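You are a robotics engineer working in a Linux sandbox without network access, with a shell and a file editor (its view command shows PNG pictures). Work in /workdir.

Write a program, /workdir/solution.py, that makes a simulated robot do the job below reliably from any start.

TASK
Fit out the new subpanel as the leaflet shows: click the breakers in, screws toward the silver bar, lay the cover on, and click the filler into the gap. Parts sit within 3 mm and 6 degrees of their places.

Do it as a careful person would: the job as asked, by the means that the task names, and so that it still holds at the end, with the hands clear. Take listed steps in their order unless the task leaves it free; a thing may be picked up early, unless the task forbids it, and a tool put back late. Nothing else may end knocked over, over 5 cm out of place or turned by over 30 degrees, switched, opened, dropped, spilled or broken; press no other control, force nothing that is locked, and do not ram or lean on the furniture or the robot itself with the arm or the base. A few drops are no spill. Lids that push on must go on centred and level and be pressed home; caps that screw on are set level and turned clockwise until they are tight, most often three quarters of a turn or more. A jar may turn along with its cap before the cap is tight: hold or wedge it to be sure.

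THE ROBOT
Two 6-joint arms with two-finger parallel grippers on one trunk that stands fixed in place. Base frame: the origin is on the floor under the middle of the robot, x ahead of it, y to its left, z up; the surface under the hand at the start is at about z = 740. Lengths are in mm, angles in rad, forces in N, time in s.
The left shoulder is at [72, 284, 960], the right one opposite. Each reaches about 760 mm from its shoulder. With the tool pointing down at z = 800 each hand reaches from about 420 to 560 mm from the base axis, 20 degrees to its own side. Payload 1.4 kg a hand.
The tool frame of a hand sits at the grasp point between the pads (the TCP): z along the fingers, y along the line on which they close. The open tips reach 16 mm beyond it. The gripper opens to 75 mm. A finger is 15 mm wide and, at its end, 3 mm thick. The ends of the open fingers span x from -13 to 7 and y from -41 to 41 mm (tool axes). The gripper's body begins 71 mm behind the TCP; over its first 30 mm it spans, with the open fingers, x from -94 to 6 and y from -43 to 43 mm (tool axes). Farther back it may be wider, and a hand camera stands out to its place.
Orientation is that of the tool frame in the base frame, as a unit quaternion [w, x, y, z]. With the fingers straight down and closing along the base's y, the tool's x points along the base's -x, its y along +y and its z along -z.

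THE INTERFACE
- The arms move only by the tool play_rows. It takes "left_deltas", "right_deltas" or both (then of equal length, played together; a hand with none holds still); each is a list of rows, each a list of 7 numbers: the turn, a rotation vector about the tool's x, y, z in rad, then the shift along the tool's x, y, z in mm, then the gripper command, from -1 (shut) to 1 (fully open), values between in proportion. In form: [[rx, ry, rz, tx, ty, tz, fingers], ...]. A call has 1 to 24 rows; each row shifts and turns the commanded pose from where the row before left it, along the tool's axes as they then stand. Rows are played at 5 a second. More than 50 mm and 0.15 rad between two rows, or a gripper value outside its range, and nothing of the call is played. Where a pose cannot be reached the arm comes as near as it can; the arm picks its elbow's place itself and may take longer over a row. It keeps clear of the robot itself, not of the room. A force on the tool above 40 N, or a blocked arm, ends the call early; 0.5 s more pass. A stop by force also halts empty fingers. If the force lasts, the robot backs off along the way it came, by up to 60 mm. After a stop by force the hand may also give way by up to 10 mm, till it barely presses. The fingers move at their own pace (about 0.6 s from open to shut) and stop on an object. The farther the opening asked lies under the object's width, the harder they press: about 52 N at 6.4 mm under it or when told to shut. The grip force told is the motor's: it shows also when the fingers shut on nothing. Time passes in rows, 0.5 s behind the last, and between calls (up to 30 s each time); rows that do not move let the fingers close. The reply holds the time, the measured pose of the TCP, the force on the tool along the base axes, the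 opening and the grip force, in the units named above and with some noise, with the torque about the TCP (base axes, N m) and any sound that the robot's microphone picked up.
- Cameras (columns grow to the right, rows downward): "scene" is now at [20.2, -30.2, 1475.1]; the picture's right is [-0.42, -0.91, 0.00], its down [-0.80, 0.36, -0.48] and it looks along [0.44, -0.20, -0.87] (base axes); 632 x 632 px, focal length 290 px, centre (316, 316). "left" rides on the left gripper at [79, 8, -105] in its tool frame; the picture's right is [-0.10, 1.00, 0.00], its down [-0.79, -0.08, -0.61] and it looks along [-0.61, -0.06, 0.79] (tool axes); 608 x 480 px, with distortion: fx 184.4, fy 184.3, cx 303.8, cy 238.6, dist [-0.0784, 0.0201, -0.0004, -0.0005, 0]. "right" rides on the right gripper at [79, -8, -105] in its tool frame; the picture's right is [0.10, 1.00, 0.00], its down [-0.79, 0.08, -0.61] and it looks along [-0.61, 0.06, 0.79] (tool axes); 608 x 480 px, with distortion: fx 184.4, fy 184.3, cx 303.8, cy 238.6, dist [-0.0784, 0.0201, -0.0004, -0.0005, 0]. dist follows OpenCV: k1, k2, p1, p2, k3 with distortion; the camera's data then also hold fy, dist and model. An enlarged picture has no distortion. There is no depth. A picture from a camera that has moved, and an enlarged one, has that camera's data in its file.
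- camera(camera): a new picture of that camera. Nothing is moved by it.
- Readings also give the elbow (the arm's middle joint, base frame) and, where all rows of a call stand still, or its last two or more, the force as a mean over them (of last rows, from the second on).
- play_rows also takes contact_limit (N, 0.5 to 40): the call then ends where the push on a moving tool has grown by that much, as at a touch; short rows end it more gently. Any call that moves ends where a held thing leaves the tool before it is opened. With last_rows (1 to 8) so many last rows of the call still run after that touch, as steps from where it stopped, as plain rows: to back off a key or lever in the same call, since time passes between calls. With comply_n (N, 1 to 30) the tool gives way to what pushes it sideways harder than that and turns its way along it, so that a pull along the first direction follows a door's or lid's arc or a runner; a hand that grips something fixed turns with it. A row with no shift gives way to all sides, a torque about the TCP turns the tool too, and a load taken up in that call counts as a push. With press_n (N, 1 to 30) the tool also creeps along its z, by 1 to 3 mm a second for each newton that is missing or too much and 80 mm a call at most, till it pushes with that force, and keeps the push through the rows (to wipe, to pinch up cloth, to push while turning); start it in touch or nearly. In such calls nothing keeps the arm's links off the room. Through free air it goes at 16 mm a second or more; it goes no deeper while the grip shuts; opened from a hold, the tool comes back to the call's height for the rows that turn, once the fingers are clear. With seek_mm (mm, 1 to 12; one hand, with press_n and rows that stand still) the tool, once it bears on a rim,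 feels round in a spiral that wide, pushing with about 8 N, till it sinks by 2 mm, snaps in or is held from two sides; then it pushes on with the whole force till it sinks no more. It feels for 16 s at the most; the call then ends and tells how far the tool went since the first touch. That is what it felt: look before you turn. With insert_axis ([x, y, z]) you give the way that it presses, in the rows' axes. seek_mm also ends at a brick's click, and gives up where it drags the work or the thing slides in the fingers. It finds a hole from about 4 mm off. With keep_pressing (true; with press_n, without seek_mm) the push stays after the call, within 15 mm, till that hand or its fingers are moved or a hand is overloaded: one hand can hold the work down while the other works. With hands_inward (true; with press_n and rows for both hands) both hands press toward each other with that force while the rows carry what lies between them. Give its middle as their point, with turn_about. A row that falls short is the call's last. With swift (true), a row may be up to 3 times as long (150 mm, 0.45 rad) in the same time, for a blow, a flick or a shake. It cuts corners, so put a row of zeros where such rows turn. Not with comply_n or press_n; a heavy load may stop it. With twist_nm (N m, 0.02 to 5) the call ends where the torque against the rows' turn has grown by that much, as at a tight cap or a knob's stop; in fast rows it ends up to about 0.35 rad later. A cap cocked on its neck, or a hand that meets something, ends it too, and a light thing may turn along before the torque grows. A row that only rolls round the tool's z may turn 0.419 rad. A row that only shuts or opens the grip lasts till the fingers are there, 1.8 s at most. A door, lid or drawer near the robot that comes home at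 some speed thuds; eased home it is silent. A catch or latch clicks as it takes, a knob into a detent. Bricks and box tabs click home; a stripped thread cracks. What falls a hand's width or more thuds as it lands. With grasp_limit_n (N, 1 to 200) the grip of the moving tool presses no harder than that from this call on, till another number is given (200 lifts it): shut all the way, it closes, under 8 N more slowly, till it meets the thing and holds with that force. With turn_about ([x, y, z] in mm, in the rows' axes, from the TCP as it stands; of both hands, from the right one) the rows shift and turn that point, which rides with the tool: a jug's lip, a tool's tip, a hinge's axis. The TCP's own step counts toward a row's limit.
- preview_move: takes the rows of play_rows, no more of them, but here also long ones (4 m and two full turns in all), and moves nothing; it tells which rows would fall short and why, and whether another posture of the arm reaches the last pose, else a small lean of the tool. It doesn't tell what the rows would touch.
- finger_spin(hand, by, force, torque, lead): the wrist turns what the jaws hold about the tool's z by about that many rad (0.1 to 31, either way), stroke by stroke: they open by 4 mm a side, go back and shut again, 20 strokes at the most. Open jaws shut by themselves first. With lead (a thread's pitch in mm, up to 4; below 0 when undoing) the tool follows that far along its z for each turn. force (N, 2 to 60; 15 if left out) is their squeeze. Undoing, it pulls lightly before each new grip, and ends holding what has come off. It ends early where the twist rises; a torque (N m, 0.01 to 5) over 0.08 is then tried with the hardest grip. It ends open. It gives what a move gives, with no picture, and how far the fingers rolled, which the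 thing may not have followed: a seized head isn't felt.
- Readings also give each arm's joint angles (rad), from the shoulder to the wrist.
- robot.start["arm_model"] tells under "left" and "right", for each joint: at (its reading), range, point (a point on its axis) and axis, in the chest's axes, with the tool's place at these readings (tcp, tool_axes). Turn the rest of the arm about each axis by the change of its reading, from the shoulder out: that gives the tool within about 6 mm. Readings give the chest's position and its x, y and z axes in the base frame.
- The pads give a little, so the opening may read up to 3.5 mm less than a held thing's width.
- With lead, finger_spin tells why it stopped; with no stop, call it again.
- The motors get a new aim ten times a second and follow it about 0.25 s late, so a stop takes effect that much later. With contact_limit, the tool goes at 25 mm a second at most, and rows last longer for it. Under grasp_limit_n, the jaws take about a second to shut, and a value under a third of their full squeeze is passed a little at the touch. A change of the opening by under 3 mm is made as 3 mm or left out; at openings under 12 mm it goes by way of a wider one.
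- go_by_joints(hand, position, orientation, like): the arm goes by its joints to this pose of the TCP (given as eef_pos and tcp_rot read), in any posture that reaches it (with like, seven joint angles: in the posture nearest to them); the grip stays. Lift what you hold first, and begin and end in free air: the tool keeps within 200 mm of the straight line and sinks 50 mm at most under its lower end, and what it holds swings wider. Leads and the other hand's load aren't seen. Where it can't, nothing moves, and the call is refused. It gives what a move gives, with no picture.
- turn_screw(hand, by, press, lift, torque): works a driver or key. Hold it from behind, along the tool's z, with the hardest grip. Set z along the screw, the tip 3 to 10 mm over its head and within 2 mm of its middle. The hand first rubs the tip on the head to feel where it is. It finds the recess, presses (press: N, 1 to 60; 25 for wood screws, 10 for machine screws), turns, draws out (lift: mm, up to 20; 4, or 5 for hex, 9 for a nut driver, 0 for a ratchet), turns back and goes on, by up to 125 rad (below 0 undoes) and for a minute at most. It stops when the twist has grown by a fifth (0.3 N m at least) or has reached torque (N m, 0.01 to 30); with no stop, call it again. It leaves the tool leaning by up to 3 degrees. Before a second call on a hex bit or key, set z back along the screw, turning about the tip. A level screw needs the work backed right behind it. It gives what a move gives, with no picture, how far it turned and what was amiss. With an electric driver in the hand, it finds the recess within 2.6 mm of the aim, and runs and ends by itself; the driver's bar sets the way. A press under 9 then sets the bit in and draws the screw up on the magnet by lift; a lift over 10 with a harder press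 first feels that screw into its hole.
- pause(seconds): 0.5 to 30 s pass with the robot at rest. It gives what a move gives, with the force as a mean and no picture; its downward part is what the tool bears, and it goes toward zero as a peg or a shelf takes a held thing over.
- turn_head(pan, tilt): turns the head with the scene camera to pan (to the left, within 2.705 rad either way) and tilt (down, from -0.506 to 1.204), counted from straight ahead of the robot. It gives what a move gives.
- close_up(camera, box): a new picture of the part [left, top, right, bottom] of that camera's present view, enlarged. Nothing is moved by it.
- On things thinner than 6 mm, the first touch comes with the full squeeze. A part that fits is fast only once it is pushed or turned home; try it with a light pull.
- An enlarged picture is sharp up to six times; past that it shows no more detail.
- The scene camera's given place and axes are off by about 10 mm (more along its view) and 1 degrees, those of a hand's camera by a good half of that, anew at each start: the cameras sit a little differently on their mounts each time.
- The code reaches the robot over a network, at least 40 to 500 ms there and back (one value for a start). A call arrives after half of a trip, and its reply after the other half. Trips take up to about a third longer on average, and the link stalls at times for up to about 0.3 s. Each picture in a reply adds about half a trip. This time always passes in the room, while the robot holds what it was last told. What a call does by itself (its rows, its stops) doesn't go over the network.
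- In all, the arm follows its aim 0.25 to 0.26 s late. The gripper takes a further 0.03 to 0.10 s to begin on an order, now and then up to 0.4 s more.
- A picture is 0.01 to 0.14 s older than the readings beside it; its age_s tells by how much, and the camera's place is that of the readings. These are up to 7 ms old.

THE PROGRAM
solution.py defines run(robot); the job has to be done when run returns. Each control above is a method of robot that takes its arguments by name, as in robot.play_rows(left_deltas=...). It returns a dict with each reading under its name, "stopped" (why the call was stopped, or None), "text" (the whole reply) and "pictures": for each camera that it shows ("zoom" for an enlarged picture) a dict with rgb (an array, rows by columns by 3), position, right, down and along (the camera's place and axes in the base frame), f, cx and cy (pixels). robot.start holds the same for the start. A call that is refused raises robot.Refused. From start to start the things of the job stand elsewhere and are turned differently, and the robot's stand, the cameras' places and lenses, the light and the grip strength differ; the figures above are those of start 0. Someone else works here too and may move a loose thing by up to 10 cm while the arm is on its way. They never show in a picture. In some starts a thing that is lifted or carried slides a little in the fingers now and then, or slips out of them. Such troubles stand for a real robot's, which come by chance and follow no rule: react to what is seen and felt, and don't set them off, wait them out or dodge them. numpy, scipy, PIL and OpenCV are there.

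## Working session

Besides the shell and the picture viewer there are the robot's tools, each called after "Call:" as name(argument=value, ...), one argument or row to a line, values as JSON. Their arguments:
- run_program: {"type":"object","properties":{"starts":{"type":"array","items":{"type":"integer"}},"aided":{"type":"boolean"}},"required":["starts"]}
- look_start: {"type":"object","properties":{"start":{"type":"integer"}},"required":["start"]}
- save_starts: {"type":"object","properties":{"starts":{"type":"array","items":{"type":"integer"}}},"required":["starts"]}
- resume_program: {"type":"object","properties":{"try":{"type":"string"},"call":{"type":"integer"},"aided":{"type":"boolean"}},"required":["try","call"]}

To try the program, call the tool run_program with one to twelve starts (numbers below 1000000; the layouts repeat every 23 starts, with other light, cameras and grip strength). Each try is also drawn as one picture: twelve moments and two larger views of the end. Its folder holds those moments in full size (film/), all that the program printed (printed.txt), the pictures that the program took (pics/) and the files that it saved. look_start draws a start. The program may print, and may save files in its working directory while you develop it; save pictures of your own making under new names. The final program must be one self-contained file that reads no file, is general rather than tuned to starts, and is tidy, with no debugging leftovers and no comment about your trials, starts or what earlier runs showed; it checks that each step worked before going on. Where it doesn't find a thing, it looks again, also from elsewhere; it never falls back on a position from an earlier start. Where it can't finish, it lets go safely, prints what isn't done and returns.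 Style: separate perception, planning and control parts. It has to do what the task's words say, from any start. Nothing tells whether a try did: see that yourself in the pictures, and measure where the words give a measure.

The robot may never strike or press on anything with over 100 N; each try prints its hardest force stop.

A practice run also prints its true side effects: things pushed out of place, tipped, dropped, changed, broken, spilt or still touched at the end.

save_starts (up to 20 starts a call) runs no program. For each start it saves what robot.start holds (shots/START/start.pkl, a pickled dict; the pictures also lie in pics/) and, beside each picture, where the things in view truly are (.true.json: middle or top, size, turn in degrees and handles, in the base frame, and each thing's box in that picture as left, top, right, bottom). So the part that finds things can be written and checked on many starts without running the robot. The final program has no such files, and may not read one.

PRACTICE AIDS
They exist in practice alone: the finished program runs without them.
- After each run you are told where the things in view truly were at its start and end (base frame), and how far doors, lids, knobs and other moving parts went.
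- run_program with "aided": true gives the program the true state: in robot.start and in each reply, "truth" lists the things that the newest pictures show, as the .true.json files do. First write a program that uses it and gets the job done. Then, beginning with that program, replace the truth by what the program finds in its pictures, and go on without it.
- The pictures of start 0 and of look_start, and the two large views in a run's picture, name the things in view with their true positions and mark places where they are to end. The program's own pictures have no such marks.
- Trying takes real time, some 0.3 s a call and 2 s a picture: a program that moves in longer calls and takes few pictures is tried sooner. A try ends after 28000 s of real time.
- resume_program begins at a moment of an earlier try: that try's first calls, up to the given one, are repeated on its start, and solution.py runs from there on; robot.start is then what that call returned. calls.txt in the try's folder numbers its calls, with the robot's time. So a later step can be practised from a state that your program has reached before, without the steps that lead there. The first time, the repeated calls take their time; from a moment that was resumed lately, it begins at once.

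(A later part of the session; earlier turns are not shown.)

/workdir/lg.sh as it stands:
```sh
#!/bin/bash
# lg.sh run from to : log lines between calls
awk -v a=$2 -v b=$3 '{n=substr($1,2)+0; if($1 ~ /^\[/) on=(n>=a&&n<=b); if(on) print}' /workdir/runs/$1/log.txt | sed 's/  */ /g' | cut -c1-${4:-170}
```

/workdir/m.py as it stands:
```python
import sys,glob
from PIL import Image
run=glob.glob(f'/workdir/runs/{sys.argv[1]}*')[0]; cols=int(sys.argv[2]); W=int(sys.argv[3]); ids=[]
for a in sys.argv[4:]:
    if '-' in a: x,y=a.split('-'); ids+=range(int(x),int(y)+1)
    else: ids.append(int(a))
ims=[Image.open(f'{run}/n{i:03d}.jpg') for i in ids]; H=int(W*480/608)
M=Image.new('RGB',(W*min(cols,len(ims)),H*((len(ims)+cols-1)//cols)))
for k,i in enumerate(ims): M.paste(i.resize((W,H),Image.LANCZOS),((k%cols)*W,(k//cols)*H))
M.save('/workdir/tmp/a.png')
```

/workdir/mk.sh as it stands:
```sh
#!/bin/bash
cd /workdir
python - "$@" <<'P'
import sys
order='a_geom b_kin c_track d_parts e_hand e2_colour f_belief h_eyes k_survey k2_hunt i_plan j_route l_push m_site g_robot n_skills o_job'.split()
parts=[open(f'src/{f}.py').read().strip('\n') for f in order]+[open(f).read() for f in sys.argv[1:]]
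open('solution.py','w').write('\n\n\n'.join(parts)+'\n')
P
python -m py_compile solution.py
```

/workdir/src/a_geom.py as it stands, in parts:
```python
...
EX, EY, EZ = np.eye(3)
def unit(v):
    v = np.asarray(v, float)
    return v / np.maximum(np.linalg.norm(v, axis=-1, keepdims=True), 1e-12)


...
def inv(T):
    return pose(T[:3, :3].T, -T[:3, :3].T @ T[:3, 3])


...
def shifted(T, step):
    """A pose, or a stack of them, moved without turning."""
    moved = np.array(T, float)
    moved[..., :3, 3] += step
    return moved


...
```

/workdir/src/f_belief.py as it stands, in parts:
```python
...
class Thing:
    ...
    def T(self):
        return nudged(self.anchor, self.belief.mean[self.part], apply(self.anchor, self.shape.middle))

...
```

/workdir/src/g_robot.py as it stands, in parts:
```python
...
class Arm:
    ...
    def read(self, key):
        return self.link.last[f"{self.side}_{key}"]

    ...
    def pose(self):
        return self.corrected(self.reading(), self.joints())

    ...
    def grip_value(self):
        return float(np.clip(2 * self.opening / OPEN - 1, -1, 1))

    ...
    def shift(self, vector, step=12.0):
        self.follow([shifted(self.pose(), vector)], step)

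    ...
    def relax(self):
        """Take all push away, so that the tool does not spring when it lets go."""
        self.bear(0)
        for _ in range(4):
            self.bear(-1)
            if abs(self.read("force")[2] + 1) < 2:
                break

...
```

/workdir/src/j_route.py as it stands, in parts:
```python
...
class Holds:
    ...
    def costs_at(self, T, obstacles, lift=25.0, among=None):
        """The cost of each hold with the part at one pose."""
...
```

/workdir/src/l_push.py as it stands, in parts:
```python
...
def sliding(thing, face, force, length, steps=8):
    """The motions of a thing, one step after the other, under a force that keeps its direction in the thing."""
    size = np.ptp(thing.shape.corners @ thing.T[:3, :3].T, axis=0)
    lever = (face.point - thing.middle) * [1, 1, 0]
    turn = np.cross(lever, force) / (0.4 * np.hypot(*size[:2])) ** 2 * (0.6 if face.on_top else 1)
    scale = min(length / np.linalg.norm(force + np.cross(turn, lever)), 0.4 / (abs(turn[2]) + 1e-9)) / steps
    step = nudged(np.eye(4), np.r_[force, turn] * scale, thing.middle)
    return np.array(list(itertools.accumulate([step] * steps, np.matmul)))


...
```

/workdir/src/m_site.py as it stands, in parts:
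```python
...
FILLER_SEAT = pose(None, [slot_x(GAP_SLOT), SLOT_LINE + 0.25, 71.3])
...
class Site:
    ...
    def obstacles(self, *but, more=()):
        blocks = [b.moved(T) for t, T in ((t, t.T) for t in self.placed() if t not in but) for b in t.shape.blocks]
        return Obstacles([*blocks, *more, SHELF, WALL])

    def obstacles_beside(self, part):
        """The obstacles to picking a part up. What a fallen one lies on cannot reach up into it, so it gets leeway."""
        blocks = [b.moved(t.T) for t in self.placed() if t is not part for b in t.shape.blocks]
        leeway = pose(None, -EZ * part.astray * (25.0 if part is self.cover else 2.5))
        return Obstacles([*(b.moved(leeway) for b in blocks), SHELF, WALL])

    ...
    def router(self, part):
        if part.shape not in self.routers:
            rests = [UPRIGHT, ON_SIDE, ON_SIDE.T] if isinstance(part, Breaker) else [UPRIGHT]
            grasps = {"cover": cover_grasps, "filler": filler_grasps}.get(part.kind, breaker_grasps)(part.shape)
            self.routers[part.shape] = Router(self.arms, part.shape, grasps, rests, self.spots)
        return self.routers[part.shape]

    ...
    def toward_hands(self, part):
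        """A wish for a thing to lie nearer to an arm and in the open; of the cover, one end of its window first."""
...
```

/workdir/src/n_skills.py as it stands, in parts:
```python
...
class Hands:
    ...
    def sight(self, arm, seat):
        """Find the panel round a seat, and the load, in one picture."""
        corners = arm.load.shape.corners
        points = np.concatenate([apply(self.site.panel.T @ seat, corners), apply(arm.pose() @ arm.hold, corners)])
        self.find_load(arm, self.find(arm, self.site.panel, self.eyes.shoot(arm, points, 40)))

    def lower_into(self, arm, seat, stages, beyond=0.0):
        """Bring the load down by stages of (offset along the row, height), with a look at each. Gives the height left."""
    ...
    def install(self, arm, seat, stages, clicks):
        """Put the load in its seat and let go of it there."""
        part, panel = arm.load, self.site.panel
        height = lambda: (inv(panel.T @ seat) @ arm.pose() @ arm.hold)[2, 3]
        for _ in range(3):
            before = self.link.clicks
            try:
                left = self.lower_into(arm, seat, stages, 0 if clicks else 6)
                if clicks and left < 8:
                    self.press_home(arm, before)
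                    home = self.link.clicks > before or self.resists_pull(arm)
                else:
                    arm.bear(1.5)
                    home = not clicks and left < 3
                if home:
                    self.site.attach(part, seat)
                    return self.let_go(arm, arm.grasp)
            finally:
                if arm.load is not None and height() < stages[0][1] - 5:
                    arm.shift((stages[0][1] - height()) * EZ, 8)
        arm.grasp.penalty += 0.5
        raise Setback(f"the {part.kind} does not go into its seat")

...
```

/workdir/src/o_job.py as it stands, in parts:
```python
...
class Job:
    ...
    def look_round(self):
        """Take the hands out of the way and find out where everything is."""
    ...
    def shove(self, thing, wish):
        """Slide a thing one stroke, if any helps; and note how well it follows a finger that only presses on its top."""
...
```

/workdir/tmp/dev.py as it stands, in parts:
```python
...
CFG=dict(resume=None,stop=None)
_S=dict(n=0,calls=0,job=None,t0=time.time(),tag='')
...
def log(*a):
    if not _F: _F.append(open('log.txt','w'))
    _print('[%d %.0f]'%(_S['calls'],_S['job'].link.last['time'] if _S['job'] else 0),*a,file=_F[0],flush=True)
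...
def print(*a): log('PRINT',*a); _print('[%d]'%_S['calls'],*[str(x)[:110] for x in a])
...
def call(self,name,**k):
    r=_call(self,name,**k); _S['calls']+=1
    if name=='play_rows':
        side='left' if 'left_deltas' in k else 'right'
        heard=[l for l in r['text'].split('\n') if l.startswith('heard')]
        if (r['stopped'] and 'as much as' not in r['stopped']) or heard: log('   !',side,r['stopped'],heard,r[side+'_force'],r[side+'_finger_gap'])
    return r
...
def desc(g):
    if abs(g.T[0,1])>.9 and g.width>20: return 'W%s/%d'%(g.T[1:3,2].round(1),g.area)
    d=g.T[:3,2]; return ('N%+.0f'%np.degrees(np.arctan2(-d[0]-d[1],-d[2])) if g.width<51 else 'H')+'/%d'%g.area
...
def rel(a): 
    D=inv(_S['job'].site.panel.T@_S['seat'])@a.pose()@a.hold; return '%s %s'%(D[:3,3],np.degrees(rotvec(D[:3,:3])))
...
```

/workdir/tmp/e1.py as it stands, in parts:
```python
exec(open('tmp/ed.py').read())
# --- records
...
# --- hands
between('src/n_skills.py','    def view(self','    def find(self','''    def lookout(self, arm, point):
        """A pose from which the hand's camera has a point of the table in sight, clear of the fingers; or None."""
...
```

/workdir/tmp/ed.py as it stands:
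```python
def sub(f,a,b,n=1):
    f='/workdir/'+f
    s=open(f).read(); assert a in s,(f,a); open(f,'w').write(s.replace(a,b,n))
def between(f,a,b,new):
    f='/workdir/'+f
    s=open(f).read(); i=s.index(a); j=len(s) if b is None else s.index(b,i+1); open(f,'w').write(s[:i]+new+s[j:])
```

```bash
cd /workdir; sed -i 's/(0.6 if face.on_top else 1)/(0.2 if face.drags else 1)/' src/l_push.py; ./lg.sh 046_start23 998 1500 170 | grep -v "look head\|bear" | head -150
```

```text
[998 1503] look right filler #154 sc 0.63 least 0.63 merit 0.62 moved [-6.8 8.9 1.1] 0.7deg 
[998 1503] pushed to [ 449.3 -750.3 749.9] -177
[998 1503] pick right filler N-35/46 [ 449.3 -750.3 749.9]
[1000 1506] look right filler #155 sc 0.75 least 0.75 merit 0.75 moved [ 1. -2.6 -0.7] 0.7deg T:[-13. -6.] tilt0 
[1003 1510] look right filler #156 sc 0.70 least 0.70 merit 0.68 moved [-2.3 -2.9 0.1] 0.5deg 
[1011 1520] opening 0 -> 11.0 [3.7, -3.0, 1.0]
[1013 1522] inhand #157 sc 0.76 least 0.76 merit 0.76 moved [-0. 0.8 0.1] 0.3deg off nominal [-0.6 -0. 0.5] [ 0.1 -0.2 -0.1] 
[1013 1522] install right filler N-35/46
[1016 1533] look right panel #158 sc 0.71 least 0.71 merit 0.71 moved [ 0. -0.2 -2.1] 0.4deg 
[1017 1533] inhand #159 sc 0.76 least 0.76 merit 0.76 moved [-0. -0.4 0.2] 0.2deg off nominal [-0.7 -0. 0.9] [ 0.1 -0.3 0.1] 
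[1020 1540] feel left 0.5 [0.2, -0.3, 0.7]
[1021 1540] look right panel #160 sc 0.52 least 0.52 merit 0.50 moved [ 1.7 2.1 -1.4] 0.2deg 
[1021 1540] inhand #161 sc 0.78 least 0.78 merit 0.78 moved [ 0. 0.6 -0.2] 0.3deg off nominal [-0.4 -0.1 0.4] [0. 0. 0.1] 
[1021 1540] rel [-1.3 -0.7 25.5] [ 0.3 -0.1 -0.1]
[1025 1547] feel left 0.6 [-0.8, -0.5, 0.4]
[1027 1548] look right panel #162 sc 0.53 least 0.53 merit 0.53 moved [ 0.3 0.1 -0. ] 0.2deg 
[1027 1548] inhand #163 sc 0.73 least 0.73 merit 0.73 moved [ 0.1 0.2 -0.2] 0.2deg off nominal [-0.3 -0. 0.1] [ 0. -0.1 0.3] 
[1027 1548] rel [-0.6 0.1 11.8] [-0.4 -0. 0.3]
[1033 1556] feel left 8.8 [-2.1, -2.0, 7.5]
[1033 1556] lowered [-0.4 1.2 8.8] [ 0.5 -0.1 0. ] F [-2.1, -2.0, 7.5]
[1037 1560] look right panel #164 sc 0.71 least 0.71 merit 0.70 moved [-1.5 -2.8 0.6] 0.3deg 
[1038 1560] inhand #165 sc 0.75 least 0.75 merit 0.75 moved [-0.1 -0.8 0.4] 0.2deg off nominal [-0.7 -0. 0.9] [ 0.1 -0.2 0.2] 
[1041 1567] feel left -0.6 [-2.4, 0.8, -0.4]
[1042 1567] look right panel #166 sc 0.53 least 0.53 merit 0.52 moved [ 1.5 1.8 -1.2] 0.2deg 
[1042 1567] inhand #167 sc 0.74 least 0.73 merit 0.74 moved [ 0. 0.5 -0.3] 0.2deg off nominal [-0.4 -0.1 0.4] [-0.1 -0.1 0.2] 
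[1042 1567] rel [-1.4 -1.5 24.2] [-0.1 0. 0.1]
[1044 1571] feel left 0.0 [0.2, 0.0, -0.4]
[1045 1571] look right panel #168 sc 0.53 least 0.53 merit 0.53 moved [ 0.3 0.6 -0.3] 0.1deg 
[1045 1571] inhand #169 sc 0.73 least 0.73 merit 0.73 moved [ 0. 0.1 -0.1] 0.2deg off nominal [-0.4 -0.1 0.3] [-0. -0.1 0.4] 
[1045 1571] rel [-0.1 -1. 13.2] [ 0.1 -0.2 0.1]
[1050 1578] feel left 9.0 [2.0, -2.4, 7.0]
[1050 1578] lowered [-0. 0.4 9.1] [0.2 0.2 0.2] F [2.0, -2.4, 7.0]
[1054 1582] look right panel #170 sc 0.70 least 0.70 merit 0.70 moved [-1.6 -1.1 0.5] 0.2deg 
[1055 1582] inhand #171 sc 0.73 least 0.73 merit 0.73 moved [-0. -0.5 0.3] 0.3deg off nominal [-0.7 -0.1 0.8] [-0.1 -0.3 0.2] 
[1060 1591] feel left -1.6 [2.6, -0.1, -0.3]
[1062 1592] look right panel #172 sc 0.53 least 0.53 merit 0.52 moved [ 1.7 1. -1.3] 0.2deg 
[1062 1592] inhand #173 sc 0.75 least 0.75 merit 0.75 moved [-0. 0.3 -0.2] 0.1deg off nominal [-0.5 -0.1 0.5] [-0.1 -0.2 0.3] 
[1062 1592] rel [-1.5 -1. 25.2] [-0. 0. 0.2]
[1066 1599] feel left -0.0 [0.1, 0.3, 1.0]
[1067 1599] look right panel #174 sc 0.52 least 0.52 merit 0.51 moved [ 0.1 0.7 -0.1] 0.1deg 
[1067 1599] inhand #175 sc 0.73 least 0.73 merit 0.73 moved [ 0. 0.2 -0.1] 0.2deg off nominal [-0.4 -0.1 0.4] [-0.2 -0.1 0.5] 
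[1067 1599] rel [-0.5 0.2 13. ] [0.2 0. 0.2]
[1073 1607] feel left 8.6 [-3.4, -1.5, 10.3]
[1073 1607] lowered [-1.2 1. 8.6] [0.4 0.4 0.1] F [-3.4, -1.5, 10.3]
[1075 1610] PRINT Setback: the filler does not go into its seat
[1086 1620] survey [('lea', [837, -311]), ('pan', [437, -272])]
[1086 1620] install right filler N-35/46
[1089 1635] look right panel #176 sc 0.70 least 0.70 merit 0.70 moved [-1.2 -2.8 0.4] 0.3deg 
[1090 1635] inhand #177 sc 0.76 least 0.76 merit 0.76 moved [-0.1 -0.7 0.4] 0.2deg off nominal [-0.8 -0.1 1.1] [-0.1 -0.2 0.3] 
[1093 1642] feel left -0.6 [5.4, -1.0, -0.3]
[1095 1643] look right panel #178 sc 0.53 least 0.53 merit 0.51 moved [ 1.5 1.5 -1.6] 0.2deg 
[1095 1643] inhand #179 sc 0.77 least 0.77 merit 0.77 moved [ 0. 0.5 -0.2] 0.2deg off nominal [-0.5 -0.1 0.6] [-0.2 0. 0.3] 
[1095 1643] rel [-1.7 -0.5 25.5] [0. 0.1 0.2]
[1097 1647] feel left 0.8 [-0.3, 0.2, 0.8]
[1098 1647] look right panel #180 sc 0.54 least 0.54 merit 0.53 moved [0.5 0.1 0.2] 0.1deg 
[1098 1647] inhand #181 sc 0.74 least 0.74 merit 0.74 moved [ 0. 0.2 -0.1] 0.2deg off nominal [-0.4 -0.1 0.4] [-0.1 0. 0.4] 
[1098 1647] rel [-0.4 -0.4 13.5] [ 0.1 0.1 -0.1]
[1104 1655] feel left 8.8 [2.3, -4.0, 12.0]
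[1104 1655] lowered [-0.9 1.1 8.8] [ 0.4 0.3 -0.3] F [2.3, -4.0, 12.0]
[1108 1660] look right panel #182 sc 0.70 least 0.70 merit 0.70 moved [-1.4 -0.4 0.2] 0.3deg 
[1109 1660] inhand #183 sc 0.76 least 0.76 merit 0.76 moved [-0.1 -0.6 0.4] 0.2deg off nominal [-0.8 -0. 1. ] [ 0. -0.1 0.2] 
[1113 1667] feel left 0.9 [0.3, 0.6, 0.6]
[1115 1668] look right panel #184 sc 0.53 least 0.53 merit 0.51 moved [ 1.6 1.7 -0.9] 0.2deg 
[1115 1668] inhand #185 sc 0.73 least 0.70 merit 0.73 moved [ 0.1 0.7 -0.3] 0.2deg off nominal [-0.4 -0. 0.4] [0. 0.1 0. ] 
[1115 1668] rel [-2.5 -0.3 22.4] [ 0. 0.2 -0.3]
[1119 1675] feel left 0.3 [2.3, -0.9, -0.4]
[1120 1675] look right panel #186 sc 0.54 least 0.54 merit 0.53 moved [0.5 0.3 0.5] 0.1deg 
[1120 1675] inhand #187 sc 0.73 least 0.73 merit 0.73 moved [-0. -0.2 0.1] 0.5deg off nominal [-0.5 -0.1 0.5] [-0.2 -0. 0.5] 
[1120 1675] rel [-0.8 -0.3 12.9] [-0.4 -0.3 -0. ]
[1125 1682] feel left 8.1 [-6.1, -2.3, 8.8]
[1125 1682] lowered [-0.7 1.9 8.1] [ 0.8 -0.2 -0.1] F [-6.1, -2.3, 8.8]
[1129 1686] look right panel #188 sc 0.70 least 0.70 merit 0.70 moved [-1.3 -2.5 0.1] 0.3deg 
[1130 1686] inhand #189 sc 0.76 least 0.76 merit 0.76 moved [-0.1 -0.5 0.3] 0.3deg off nominal [-0.8 -0.1 1.1] [-0.1 -0.1 0.3] 
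[1134 1694] feel left 0.1 [-4.4, -0.5, 0.3]
[1136 1695] look right panel #190 sc 0.53 least 0.53 merit 0.51 moved [ 1.7 1.6 -1.6] 0.2deg 
[1136 1695] inhand #191 sc 0.75 least 0.75 merit 0.75 moved [ 0. 0.5 -0.2] 0.2deg off nominal [-0.5 -0.1 0.6] [-0.2 0. 0.4] 
[1136 1695] rel [-2. -1.5 25.2] [ 0.2 -0.2 -0. ]
[1140 1702] feel left 0.4 [0.6, -0.5, 0.8]
[1141 1702] look right panel #192 sc 0.54 least 0.54 merit 0.54 moved [-0.6 0.9 -0.2] 0.2deg 
[1141 1702] inhand #193 sc 0.74 least 0.74 merit 0.74 moved [ 0.1 0.2 -0.2] 0.2deg off nominal [-0.4 -0. 0.3] [0.1 0. 0.4] 
[1141 1702] rel [ 0.6 -1. 13.4] [ 0.2 -0.2 0.3]
[1147 1710] feel left 8.5 [-2.1, -1.7, 9.3]
[1147 1710] lowered [-0.5 1. 8.5] [ 0.3 -0.1 -0.2] F [-2.1, -1.7, 9.3]
[1149 1713] PRINT Setback: the filler does not go into its seat
[1161 1725] survey [('lea', [837, -311]), ('pan', [437, -272])]
[1161 1725] install right filler N-35/46
[1165 1742] look right panel #194 sc 0.70 least 0.70 merit 0.69 moved [-1.1 -3.4 0.3] 0.3deg 
[1166 1742] inhand #195 sc 0.76 least 0.76 merit 0.76 moved [-0.1 -0.6 0.3] 0.2deg off nominal [-0.7 -0. 1. ] [ 0.1 -0.1 0.2] 
[1171 1751] feel left -0.3 [-0.6, 0.7, 0.9]
[1172 1751] look right panel #196 sc 0.53 least 0.53 merit 0.51 moved [ 1.2 2.3 -1.2] 0.2deg 
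[1172 1751] inhand #197 sc 0.74 least 0.73 merit 0.74 moved [ 0.1 0.5 -0.3] 0.2deg off nominal [-0.5 -0. 0.5] [-0. 0.1 0.1] 
[1172 1751] rel [-0.9 -2.6 24.4] [-0.2 0.1 -0.4]
[1177 1758] feel left -0.3 [-3.1, 0.2, -0.7]
[1178 1758] look right panel #198 sc 0.53 least 0.53 merit 0.52 moved [-0.1 1. 0.4] 0.2deg 
[1178 1758] inhand #199 sc 0.73 least 0.73 merit 0.73 moved [ 0. 0.3 -0.1] 0.2deg off nominal [-0.4 -0.1 0.3] [-0.1 0.2 0.4] 
[1178 1758] rel [ 0.1 -0.8 12.2] [-0.2 -0.1 0.1]
[1184 1766] feel left 8.3 [-5.5, -0.3, 10.2]
[1184 1766] lowered [-1.5 1. 8.3] [ 0.4 0.5 -0. ] F [-5.5, -0.3, 10.2]
[1188 1770] look right panel #200 sc 0.71 least 0.71 merit 0.71 moved [-1.2 -2.2 0.4] 0.2deg 
[1189 1770] inhand #201 sc 0.77 least 0.77 merit 0.77 moved [-0.1 -0.8 0.4] 0.2deg off nominal [-0.8 -0.1 1.1] [-0. 0.1 0.3] 
[1191 1776] feel left 0.7 [3.0, -0.2, 0.8]
[1193 1777] look right panel #202 sc 0.53 least 0.53 merit 0.51 moved [ 1.5 2.9 -1.4] 0.2deg 
[1193 1777] inhand #203 sc 0.74 least 0.72 merit 0.74 moved [ 0. 0.7 -0.3] 0.2deg off nominal [-0.4 -0.1 0.4] [-0.2 0.1 0.3] 
[1193 1777] rel [-0.3 -2.2 24.6] [ 0.1 -0.2 -0.3]
[1196 1782] feel left -1.1 [2.6, -0.3, 0.7]
[1198 1784] look right panel #204 sc 0.53 least 0.52 merit 0.52 moved [-0.2 1.2 -0.2] 0.2deg 
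[1198 1784] inhand #205 sc 0.74 least 0.74 merit 0.74 moved [ 0. -0.1 -0. ] 0.3deg off nominal [-0.5 -0.1 0.5] [-0.1 0.1 0.5] 
[1198 1784] rel [ 0.4 -0.4 12.2] [-0. -0.1 0. ]
[1202 1790] feel left 8.9 [1.1, -2.9, 10.1]
[1202 1790] lowered [-0.2 0.7 8.9] [ 0.7 0.2 -0.2] F [1.1, -2.9, 10.1]
[1206 1794] look right panel #206 sc 0.71 least 0.71 merit 0.70 moved [-0.8 -2.4 0.6] 0.3deg 
[1207 1794] inhand #207 sc 0.76 least 0.76 merit 0.76 moved [-0.1 -0.6 0.3] 0.2deg off nominal [-0.8 -0.1 1.1] [-0.2 -0. 0.4] 
[1212 1803] feel left -0.6 [-0.3, -0.4, 0.3]
[1213 1803] look right panel #208 sc 0.54 least 0.54 merit 0.50 moved [ 1.5 2.7 -2.3] 0.8deg 
[1213 1803] inhand #209 sc 0.76 least 0.76 merit 0.76 moved [ 0. 0.4 -0.2] 0.1deg off nominal [-0.6 -0.2 0.7] [-0.3 0. 0.4] 
[1213 1803] rel [-1.8 -1.2 25.1] [-0.3 0.2 0.2]
[1218 1810] feel left 0.3 [0.1, 0.0, 0.3]
[1219 1810] look right panel #210 sc 0.54 least 0.54 merit 0.54 moved [ 0.6 -0.1 0.2] 0.2deg 
[1219 1810] inhand #211 sc 0.76 least 0.76 merit 0.76 moved [ 0. 0.1 -0.1] 0.2deg off nominal [-0.6 -0.2 0.6] [-0.3 0.1 0.5] 
[1219 1810] rel [-0.7 0.3 13. ] [ 0.3 -0.2 0.1]
[1225 1818] feel left 8.8 [-2.7, -2.7, 10.8]
[1225 1818] lowered [-0.7 1.2 8.9] [ 0.5 0.2 -0.1] F [-2.7, -2.7, 10.8]
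[1227 1821] PRINT Setback: the filler does not go into its seat
[1239 1833] survey [('lea', [837, -311]), ('pan', [437, -272])]
[1239 1833] install right filler N-35/46
[1242 1866] look right panel #212 sc 0.70 least 0.70 merit 0.69 moved [-1.7 -4.4 0.7] 0.4deg 
[1243 1866] inhand #213 sc 0.76 least 0.76 merit 0.76 moved [-0. -0.5 0.3] 0.3deg off nominal [-0.8 -0.1 1.1] [-0.1 0.1 0.3] 
[1248 1875] feel left 0.0 [-2.7, 1.0, 0.1]
[1249 1875] look right panel #214 sc 0.52 least 0.52 merit 0.49 moved [ 1.6 3. -1.7] 0.2deg 
[1249 1875] inhand #215 sc 0.76 least 0.75 merit 0.76 moved [ 0.1 0.6 -0.3] 0.2deg off nominal [-0.5 -0.1 0.5] [-0.2 0.3 0.2] 
[1249 1875] rel [-1.2 -2. 25.2] [-0.1 -0.1 -0.1]
[1254 1882] feel left 0.0 [3.0, -0.3, 1.7]
[1255 1882] look right panel #216 sc 0.54 least 0.54 merit 0.54 moved [ 0.4 -0.1 0.1] 0.1deg 
[1255 1882] inhand #217 sc 0.73 least 0.73 merit 0.73 moved [ 0. 0.2 -0.1] 0.2deg off nominal [-0.4 -0.1 0.3] [-0. 0.2 0.3] 
[1255 1882] rel [-0.6 0.7 12.8] [ 0.1 -0.2 0.1]
[1261 1890] feel left 8.7 [1.3, -3.7, 10.1]
[1261 1890] lowered [-0.3 1.6 8.7] [ 0.9 0.2 -0.5] F [1.3, -3.7, 10.1]
[1265 1895] look right panel #218 sc 0.70 least 0.70 merit 0.70 moved [-1.3 -1.7 0.6] 0.4deg 
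[1266 1895] inhand #219 sc 0.76 least 0.76 merit 0.75 moved [-0.1 -0.8 0.4] 0.1deg off nominal [-0.8 -0.1 1.1] [-0. 0.2 0.2] 
[1270 1902] feel left -0.5 [-3.7, 0.4, 1.2]
[1271 1902] look right panel #220 sc 0.52 least 0.52 merit 0.50 moved [ 1.4 2.4 -1.3] 0.2deg 
[1271 1902] inhand #221 sc 0.73 least 0.70 merit 0.73 moved [ 0. 0.5 -0.3] 0.1deg off nominal [-0.5 -0.1 0.6] [-0.1 0.2 0.2] 
[1271 1902] rel [-0.4 -1.7 24.4] [-0.2 0.2 0. ]
[1275 1909] feel left 0.7 [-1.0, 0.6, 0.8]
[1276 1909] look right panel #222 sc 0.53 least 0.53 merit 0.53 moved [0.3 0.5 0.4] 0.1deg 
[1276 1909] inhand #223 sc 0.72 least 0.72 merit 0.72 moved [ 0.1 0.1 -0.1] 0.2deg off nominal [-0.5 -0.1 0.4] [-0.1 0.3 0.4] 
[1276 1909] rel [-0.3 -0.9 13.2] [-0.2 -0.2 -0.2]
[1282 1917] feel left 8.5 [1.0, -3.2, 9.7]
[1282 1917] lowered [-0.4 1. 8.6] [ 0.6 0.3 -0.1] F [1.0, -3.2, 9.7]
[1286 1921] look right panel #224 sc 0.70 least 0.70 merit 0.70 moved [-1.1 -1.3 0. ] 0.2deg 
```

```bash
cd /workdir; ./lg.sh 046_start23 1286 1500 170 | grep -E "STEP|pick|set_down|install|lowered|PRINT|pressed|snap"; python m.py 046_start23 2 800 158 160 162 163; grep -h "lowered" runs/046*/log.txt runs/03[015]*/log.txt | awk '{print}' | wc -l; for r in runs/046* runs/03[01]_*; do echo $r $(sed -n '/STEP fit_filler/,$p' $r/log.txt | grep -E "install|lowered" | sed 's/.*install//; s/.*lowered/L/; s/\] \[.*/]/' | head -8 | tr -d '\n'); done
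```

```text
[1307 1947] lowered [-0.8 1.4 8.7] [ 0.5 -0.3 -0.3] F [-6.3, -0.8, 9.9]
[1309 1950] PRINT Setback: the filler does not go into its seat
[1320 1960] set_down right [360. -35.3 750.2] [ 0. -0. 1.]
[1356 2083] pick right filler N+0/78 [365.3 -29.9 749.6]
[1370 2107] install right filler N+0/78
[1391 2138] lowered [-0.5 0.8 1.4] [ 0.5 0.1 -0.2] F [4.8, 0.4, 7.6]
[1397 2145] ! right None ['heard: snap'] [-2.9, 0.5, 17.8] 11.0
[1399 2147] pressed 9 [-1. 0.3 1.1] [ 0.7 0. -0. ] F [-1.8, 1.1, -0.2]
[1401 2152] STEP secure real 2030
[1401 2152] STEP clear_hands real 2030
[1403 2158] PRINT The subpanel is fitted out.
[1403 2158] PRINT FINISHED real 2032
205
runs/046_start11 right filler N+35/77L [-0.3 -0.9 1.4]
runs/046_start23 right filler N-35/46L [-0.4 1.2 8.8]L [-0. 0.4 9.1]L [-1.2 1. 8.6] right filler N-35/46L [-0.9 1.1 8.8]L [-0.7 1.9 8.1]L [-0.5 1. 8.5]
runs/046_start24 right filler N+24/50L [-0.5 -0.3 0.6]
runs/046_start25 right filler N+0/76L [-0.1 -0.1 0.6]
runs/046_start26 right filler N-12/60L [-0.1 -0.3 0.8]
runs/046_start28 right filler N+0/78L [-0.7 -0. 9.9]L [-0.1 1.1 2.3]
runs/046_start31 right filler N+0/78L [-0.5 0.7 1.5]
runs/046_start32 right filler N+12/56L [-1. -0.2 2.4]
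runs/030_start2 right filler N+0/76L [ 0.7 -0. -0. ]
runs/030_start4 right filler N+0/76L [ 0.5 -1.7 11.4]L [ 0.2 -0.3 1.9]
runs/030_start6 right filler N-35/46L [0.6 0.9 7.1]L [1.6 0.8 5.8]L [ 0.6 -1.9 0.9]
runs/030_start7 right filler N+24/50L [0.4 0.9 0.1]
runs/031_start3
runs/031_start5
runs/031_start8
runs/031_start9
```

View /workdir/tmp/a.png

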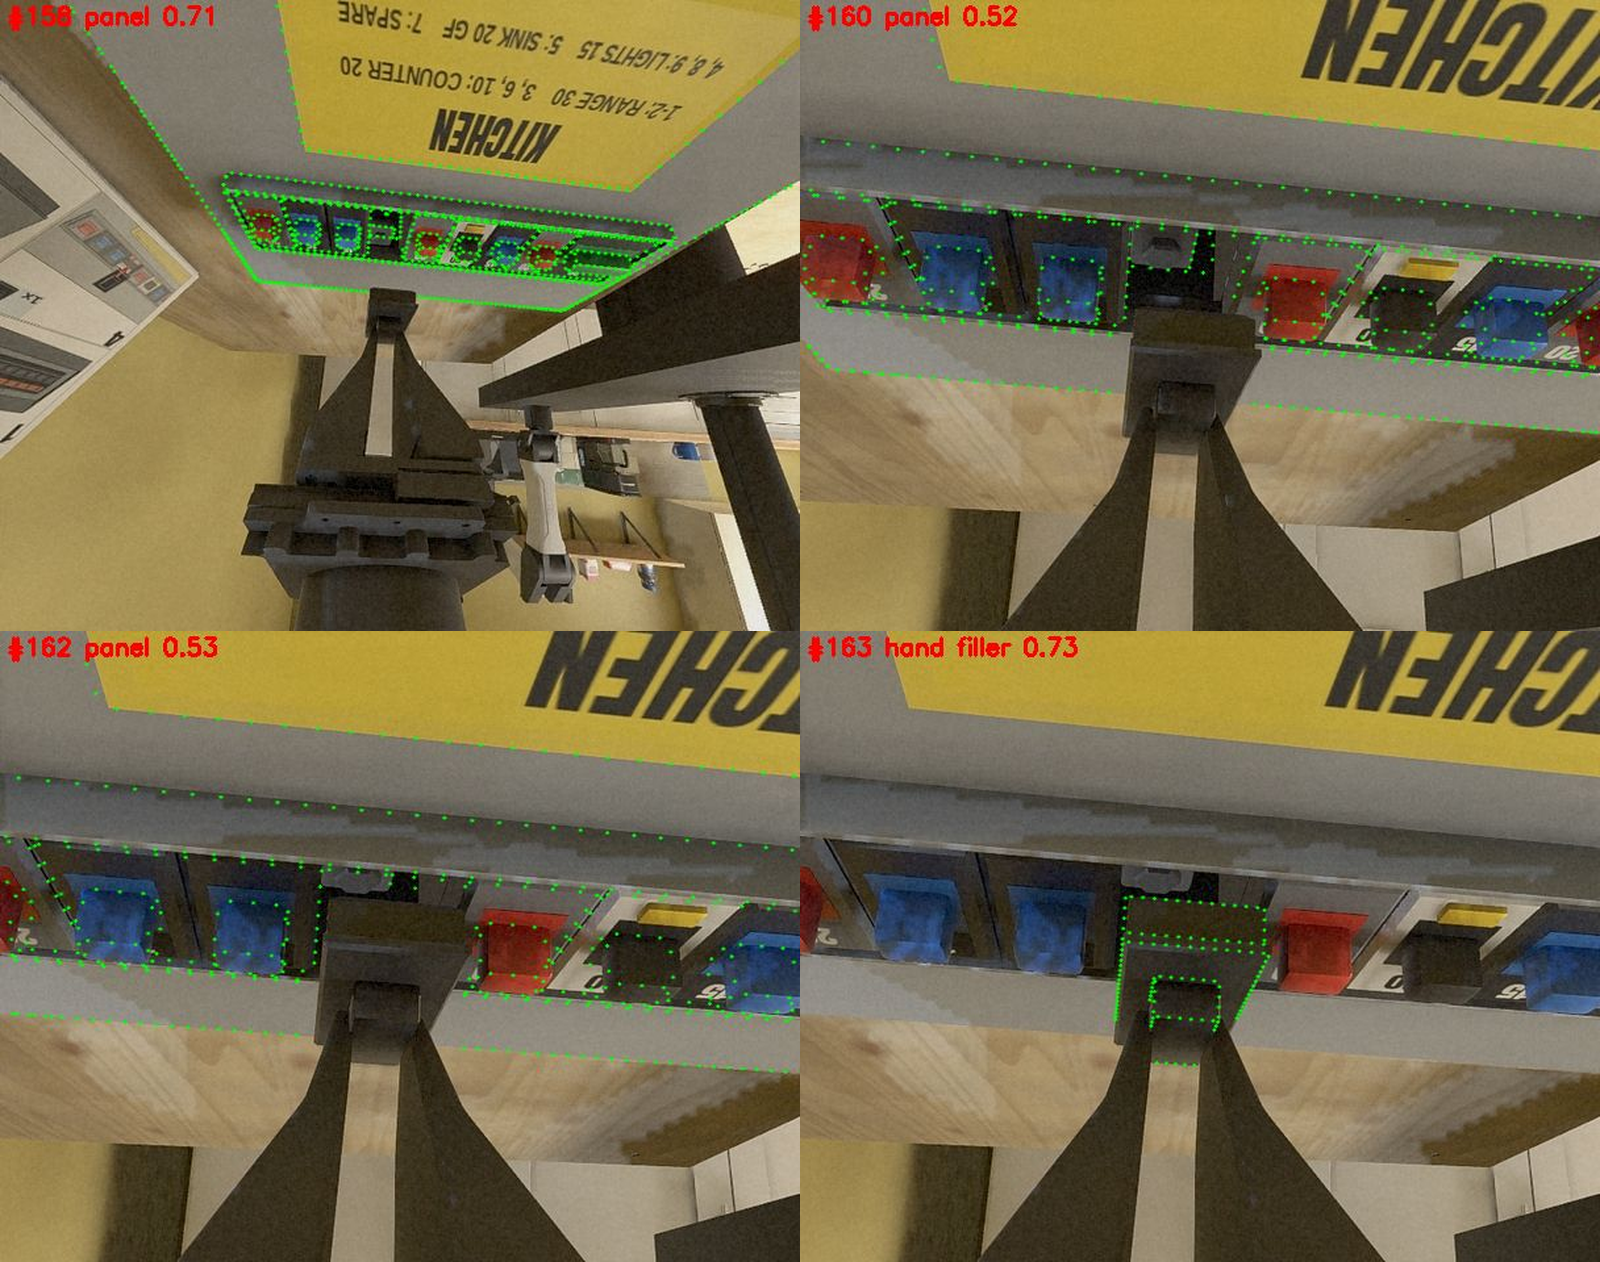

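```bash
cd /workdir; grep "STEP fit_filler" runs/046_start23/log.txt; cat > tmp/cfg.py <<'E'
CFG.update(resume='046_start23/ck_fit_filler.pkl')
def install(self, arm, seat, stages, clicks):
    left=self.lower_into(arm,seat,stages)
    if left>5:
        axis=arm.pose()[:3,:3].T@-EZ
        r=self.link.call('play_rows',**{arm.side+'_deltas':[[0.]*6+[arm.grip_value()]]*3},press_n=6,seek_mm=5,insert_axis=axis.tolist())
        log('SEEK',rel(arm),[l for l in r['text'].split('\n') if not l.startswith(('left','right_j','right_e','chest','head'))])
        arm.relax(); self.sight(arm,seat)
        arm.shift(45*EZ,8)
    panel=self.site.panel
    for off in ((0,2.5),(0,-2.5),(1.5,0),(-1.5,0),(0,4.5),(0,-4.5)):
        left=self.lower_into(arm,shifted(seat,[*off,0]),stages); log('OFFSET',off,left); arm.shift((52-left)*EZ,8)
    raise Stop
Hands.install=install
_S['seat']=FILLER_SEAT
_pick=Hands.pick
def pick(self,arm,part,grasp):
    _pick(self,arm,part,grasp); log(desc(grasp)); _S['seat']=FILLER_SEAT
Hands.pick=pick
def fit_filler(self):
    s=self.site; f=s.filler; arm=self.arms[1]
    _S['job'].look_round()
    while np.linalg.norm((f.middle-arm.kin.base)[:2])>630: self.shove(f,s.toward_hands(f))
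    r=s.router(f); a=r.costs_at(f.T,s.obstacles_beside(f)); b=r.costs_at(s.panel.T@FILLER_SEAT,s.obstacles(),55)
    opts=[(a[k]+b[k],k) for k in range(len(a)) if desc(r.holds[k][1])=='N-35/46']
    log(opts); k=min(opts)[1]
    self.hands.pick(*r.holds[k][:1],f,r.holds[k][1]); self.hands.install(arm,FILLER_SEAT,[(0, 52), (0, 24), (0, 13), (0, 0)],True)
Job.fit_filler=fit_filler
E
./mk.sh tmp/dev.py tmp/cfg.py
```

```text
[947 1437] STEP fit_filler real 1289
```

Call:
resume_program(
  try="046_start23",
  call=947,
  aided=true,
)

```text
start 23: the program ran to its end; ended at 1735 s after 217 calls; force stops 0; side effects: sp filler is still touched; picture: runs/050_start23/film.png
truly, at the start (base frame, mm): new subpanel middle [429.0, -278.0, 774.0], turned -6.0 degrees; subpanel cover middle [726.0, 78.0, 750.0], turned -5.0 degrees; double breaker middle [486.0, 134.0, 765.0], turned -97.0 degrees; twenty amp breaker middle [328.0, 104.0, 752.0], turned -103.0 degrees; fifteen amp breaker middle [582.0, -536.0, 752.0], turned 64.0 degrees; ground fault breaker middle [473.0, -8.0, 752.0], turned -87.0 degrees; twenty amp breaker middle [332.0, -65.0, 752.0], turned -158.0 degrees; fifteen amp breaker middle [617.0, -704.0, 752.0], turned -145.0 degrees; fifteen amp breaker middle [427.0, -566.0, 752.0], turned 78.0 degrees; twenty amp breaker middle [281.0, -635.0, 752.0], turned -108.0 degrees; filler plate middle [483.0, -796.0, 750.0], turned -177.0 degrees
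truly, at the end (base frame, mm): new subpanel middle [429.0, -277.0, 774.0], turned -6.0 degrees; subpanel cover middle [428.0, -278.0, 810.0], turned -6.0 degrees; double breaker middle [329.0, -251.0, 794.0], turned -6.0 degrees; twenty amp breaker middle [544.0, -275.0, 794.0], turned -6.0 degrees; fifteen amp breaker middle [493.0, -270.0, 794.0], turned -7.0 degrees; ground fault breaker middle [418.0, -261.0, 794.0], turned -6.0 degrees; twenty amp breaker middle [367.0, -256.0, 794.0], turned -6.0 degrees; fifteen amp breaker middle [392.0, -258.0, 794.0], turned -6.0 degrees; fifteen amp breaker middle [519.0, -272.0, 794.0], turned -6.0 degrees; twenty amp breaker middle [443.0, -264.0, 794.0], turned -6.0 degrees; filler plate middle [467.0, -269.0, 871.0], turned -6.0 degrees; leaflet middle [808.0, -316.0, 873.0], turned -98.0 degrees
```

```bash
cd /workdir; ./lg.sh 050_start23 947 2000 600 | grep -E "drag|pushed|pick|N-35|lowered|SEEK|OFFSET|rel|Error|!|PRINT|\(np" | cut -c1-700
```

```text
[958 1444] drag right filler [ 494.9 -790.4 749.9] -> [ 447.4 -753.9 749.9] at [-14.4 8.3 27.1]
[999 1504] pushed to [ 445.4 -753.3 749.9] -174
[999 1504] [(np.float64(inf), 12), (np.float64(1.224077778663632), 51)]
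[999 1504] pick right filler N-35/46 [ 445.4 -753.3 749.9]
[1012 1521] N-35/46
[1021 1539] rel [-1.3 -0.4 24.4] [ 0.1 0.2 -0.1]
[1027 1547] rel [-0.1 -0.2 12.1] [-0.2 -0.1 -0.1]
[1033 1555] lowered [-1.4 1.3 8.6] [ 0.5 0.1 -0.2] F [-1.7, -4.5, 9.5]
[1034 1572] SEEK [-1.5 -2.9 6.8] [ 3.8 -3.1 0.1] ['time: 1571.9', 'right_tcp_rot: [0.259, -0.619, 0.709, 0.218]', 'right_force: [3.7, 0.2, 9.0]', 'right_mean force: [0.15, -1.03, 7.97]', 'right_wrist_torque: [0.24, -0.02, -0.04]', 'right_finger_gap: 11.0', 'right_gripper_force: 51.9', "right joints allow a turn about the tool's z of: [3.665, -0.349]", 'the right tool went since the first touch: [-0.6, -2.2, -1.3]']
[1037 1574] rel [-0.4 -4. 7.5] [ 3.1 -3.6 0.4]
[1048 1588] rel [ 0.2 3. 24.1] [ 0. -0.2 -0.1]
[1051 1592] rel [ 0.2 2.6 12.8] [-0.1 0. 0.2]
[1054 1597] lowered [-0.6 3.7 7.7] [ 0.6 0.2 -0.2] F [-5.9, -1.7, 8.7]
[1054 1597] OFFSET (0, 2.5) 7.651036206769049
[1064 1609] rel [-0.1 -3.2 23.4] [-0.1 -0.2 -0.4]
[1071 1618] rel [ 1.3 -3. 13.3] [-0.1 -0.1 0.2]
[1078 1627] lowered [-0.2 -2.6 0.6] [ 0.1 0.1 -0.4] F [-1.0, -0.7, 0.9]
[1078 1627] OFFSET (0, -2.5) 0.5731929249191126
[1087 1638] rel [ 0.8 1. 24.7] [ 0.4 -0.1 -0.1]
[1092 1644] rel [ 1.2 -0.2 12.4] [-0.1 -0.2 0.3]
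[1098 1652] lowered [0.7 1. 7.8] [ 0.7 -0. -0.5] F [1.6, -4.6, 10.0]
[1098 1652] OFFSET (1.5, 0) 7.805422892330057
[1109 1665] rel [-2.8 0.2 24. ] [ 0.2 -0.3 0.3]
[1115 1672] rel [-1.4 -0.1 12.9] [ 0.2 -0.1 0.5]
[1121 1681] lowered [-1.6 1. 7.2] [ 0.6 0.1 -0.2] F [-3.2, -1.0, 7.8]
[1121 1681] OFFSET (-1.5, 0) 7.159331530716031
[1131 1693] rel [-0.4 4.9 23.8] [0.1 0.1 0.1]
[1134 1697] rel [ 0.2 4.5 13.8] [-0. -0.1 0.3]
[1140 1705] lowered [-0.4 6.1 8.2] [ 0.7 -0.1 -0.3] F [2.2, -3.6, 9.3]
[1140 1705] OFFSET (0, 4.5) 8.207994203568546
[1150 1716] rel [-1.3 -6.6 23.5] [-0. 0. -0.2]
[1155 1723] rel [-0. -5.2 12.3] [-0.1 0.1 0.1]
[1163 1733] lowered [-0.5 -4.4 -0. ] [ 0.2 0.3 -0. ] F [-3.4, 1.4, 2.4]
[1163 1733] OFFSET (0, -4.5) -0.029956654452462317
```

```bash
cd /workdir; python - <<'E'
exec(open('tmp/ed.py').read())
f='src/n_skills.py'
sub(f,'''        """Put the load in its seat and let go of it there."""
''','''        """Put the load in its seat and let go of it there. Retries aim off along the line of sight, which is seen worst."""
''')
sub(f,'''        for _ in range(3):
            before = self.link.clicks
            try:
                left = self.lower_into(arm, seat, stages, 0 if clicks else 6)
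''','''        nearer = unit((seat @ inv(arm.hold) @ arm.mount)[:3, 2] * [-1, -1, 0]) * [1.2, 2.5, 0]
        for aim in (0, 1, -1, 0, 1.8):
            before = self.link.clicks
            try:
                left = self.lower_into(arm, shifted(seat, aim * nearer), stages, 0 if clicks else 6)
''')
sub(f,'arm.grasp.penalty += 0.5','arm.grasp.penalty += 1.0')
E
python - <<'E'
import glob,re
for p in sorted(glob.glob('/workdir/runs/046*/log.txt')+glob.glob('/workdir/runs/03[015]*/log.txt')):
    cur=None;L=[]
    for l in open(p):
        if ' install ' in l or 'STEP' in l:
            if len(L)>1 and 'filler' not in cur: print(p[14:-8],cur,L)
            cur=l.strip();L=[]
        if 'lowered' in l: L.append(l.split('lowered')[1].split(']')[0])
E
grep -h "FAILED" runs/046*/log.txt | cut -c1-170; for s in 11 26 32 31; do grep -B3 -A1 "is not where it was" runs/046_start$s/log.txt | cut -c1-170; done
```

```text
031_start5 [334 655]   install right twenty N-58/130 [' [ 2.7  0.4 23.1', ' [ 2.2  1.9 22.4', ' [ 3.   0.6 24.9']
031_start5 [412 756]   install right twenty N-58/130 [' [ 2.6  0.6 24.1', ' [ 2.4  1.7 24.6', ' [ 2.5  0.5 24.4']
031_start8 [351 525]   install right fifteen N-58/130 [' [26.3  4.5 71.2', ' [23.5  4.  70.7', ' [23.3  3.9 70.6']
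031_start8 [392 568]   install right fifteen N-58/130 [' [23.8  5.2 70.5', ' [22.9  5.1 70.4', ' [21.2  4.8 70.8']
031_start9 [678 1735]   install right twenty N+45/171 [' [-15.5  -0.   74.2', ' [-15.6  -1.   74.4', ' [-15.1  -0.7  74.2']
031_start9 [771 1969]   install right twenty N+45/171 [' [-1.2  0.9 75. ', ' [-18.7  -0.2  74.1', ' [-0.7  1.  74.1']
046_start32 [102 186]   install right double N+45/204 [' [-0.5 -1.3  0.7', ' [-0.1  0.1  0.6']
[14 44]     look right filler #1 sc 0.47 least 0.39 merit 0.45 moved [  1.8 -35.3  13.2] 4.8deg   FAILED
[47 153]     look right filler #3 sc 0.06 least 0.03 merit 0.06 moved [-0.5 -2.3  0. ] 0.9deg   T:[ 141. -664.] tilt0 FAILED
[52 166]     look right filler #5 sc 0.41 least 0.35 merit 0.40 moved [ 1.5 -5.2  0.3] 2.3deg   T:[ 206. -164.] tilt0 FAILED
[57 180]     look left filler #7 sc 0.43 least 0.30 merit 0.40 moved [ 8.4 13.9  3.8] 2.7deg   T:[ 210. -962.] tilt0 FAILED
[177 364]     look left twenty #28 sc 0.11 least 0.07 merit 0.10 moved [-2.1  1.1 -0.5] 0.2deg sure 0.8 0.40  T:[ 12. -96.] tilt90 FAILED
[1174 1668]     look right filler #179 sc 0.33 least 0.26 merit 0.30 moved [ 1.   0.9 -4.6] 0.2deg   FAILED
[1337 2030]     look right filler #232 sc 0.48 least 0.40 merit 0.48 moved [-0.   0.7 -0.2] 0.1deg   FAILED
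[373 562]     look right fifteen #52 sc 0.41 least 0.34 merit 0.38 moved [ 0.9 -5.5 -3.3] 2.0deg sure 0.0 0.22  FAILED
[552 822]     look head ground fault #86 sc 0.28 least 0.28 merit 0.23 moved [ 8.5 13.6  0.1] 1.4deg sure 0.4 0.40  FAILED
[1248 1698]     look right filler #193 sc 0.29 least 0.23 merit 0.28 moved [ 0.7 -7.   1.1] 0.9deg   FAILED
[1261 1715]     look right filler #194 sc 0.33 least 0.24 merit 0.33 moved [ 0.7 -2.9  0.9] 0.8deg   FAILED
[1276 1732]     look right filler #195 sc 0.47 least 0.45 merit 0.46 moved [ 0.1 -5.6  3.1] 0.8deg   FAILED
[500 668]     look left ground fault #77 sc 0.04 least 0.04 merit 0.04 moved [ 0.2 -0.6  0.4] 0.1deg sure 0.7 0.40  T:[-16. -59.] tilt90 FAILED
[814 1104]     look head twenty #116 sc 0.09 least 0.07 merit 0.09 moved [4.7 1.2 0. ] 0.2deg sure 0.1 0.40  FAILED
[1166 1566]     look right filler #163 sc 0.38 least 0.28 merit 0.37 moved [ 0.3  1.5 -1.1] 0.2deg   FAILED
[174 361]     look left twenty #27 sc 0.59 least 0.59 merit 0.58 moved [4.6 0.7 2.5] 0.9deg sure 0.8 0.40 col t0.8 f5.8 g3.7 d6.8  
[177 364]     look left twenty #28 sc 0.11 least 0.07 merit 0.10 moved [-2.1  1.1 -0.5] 0.2deg sure 0.8 0.40  T:[ 12. -96.] tilt90 FAILED
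[178 365]     opening 68 -> 67.5 [-1.0, -0.3, 0.5]
[179 367] PRINT Setback: the twenty is not where it was
[191 375]     look head leaflet #28 sc 0.85 least 0.85 merit 0.85 moved [ 0.1 -0.  -0.1] 0.1deg   
--
[1171 1666]     look right filler #178 sc 0.48 least 0.48 merit 0.48 moved [-2.4 -0.6 -0.7] 2.7deg   
[1174 1668]     look right filler #179 sc 0.33 least 0.26 merit 0.30 moved [ 1.   0.9 -4.6] 0.2deg   FAILED
[1175 1670]     opening 63 -> 64.2 [-3.1, 2.6, 0.2]
[1176 1672] PRINT Setback: the filler is not where it was
[1186 1678]     look head leaflet #179 sc 0.85 least 0.85 merit 0.85 moved [ 0.  0. -0.] 0.1deg   
[1246 1687]   survey [('lea', [843, -137]), ('pan', [478, -41]), ('fil', [436, -560])]
[1246 1687]   pick right filler N+90/70 [ 435.8 -560.5  752.4]
[1248 1698]     look right filler #193 sc 0.29 least 0.23 merit 0.28 moved [ 0.7 -7.   1.1] 0.9deg   FAILED
[1248 1698] PRINT Setback: the filler is not where it was
[1258 1702]     look head leaflet #193 sc 0.83 least 0.83 merit 0.83 moved [ 0.  -0.  -0.1] 0.2deg   
--
[1258 1702]   survey [('lea', [843, -137]), ('pan', [478, -41]), ('fil', [436, -561])]
[1258 1702]   pick right filler N+90/70 [ 435.8 -560.5  752.4]
[1261 1715]     look right filler #194 sc 0.33 least 0.24 merit 0.33 moved [ 0.7 -2.9  0.9] 0.8deg   FAILED
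[1261 1715] PRINT Setback: the filler is not where it was
[1273 1723]     look head leaflet #194 sc 0.83 least 0.83 merit 0.83 moved [ 0.   0.  -0.1] 0.2deg   
[1163 1563]     look right filler #162 sc 0.41 least 0.38 merit 0.41 moved [ 0.3 -2.8  0.1] 0.3deg   
[1166 1566]     look right filler #163 sc 0.38 least 0.28 merit 0.37 moved [ 0.3  1.5 -1.1] 0.2deg   FAILED
[1167 1568]     opening 63 -> 64.0 [0.3, -1.0, 1.0]
[1168 1570] PRINT Setback: the filler is not where it was
[1179 1575]     look head leaflet #163 sc 0.87 least 0.87 merit 0.87 moved [ 0.1  0.  -0.2] 0.2deg   
[497 665]     look left ground fault #76 sc 0.80 least 0.80 merit 0.79 moved [ 0.1 -1.1 -1.6] 0.7deg sure 0.7 0.40 col t5.1 f4.5 g0.0 d5.0  
[500 668]     look left ground fault #77 sc 0.04 least 0.04 merit 0.04 moved [ 0.2 -0.6  0.4] 0.1deg sure 0.7 0.40  T:[-16. -59.] tilt90 FAILED
[501 669]     opening 68 -> 68.2 [-2.3, 1.3, 2.9]
[502 672] PRINT Setback: the ground fault is not where it was
[513 684]     look head leaflet #77 sc 0.81 least 0.81 merit 0.81 moved [ 0.  -0.  -0.1] 0.2deg   
```

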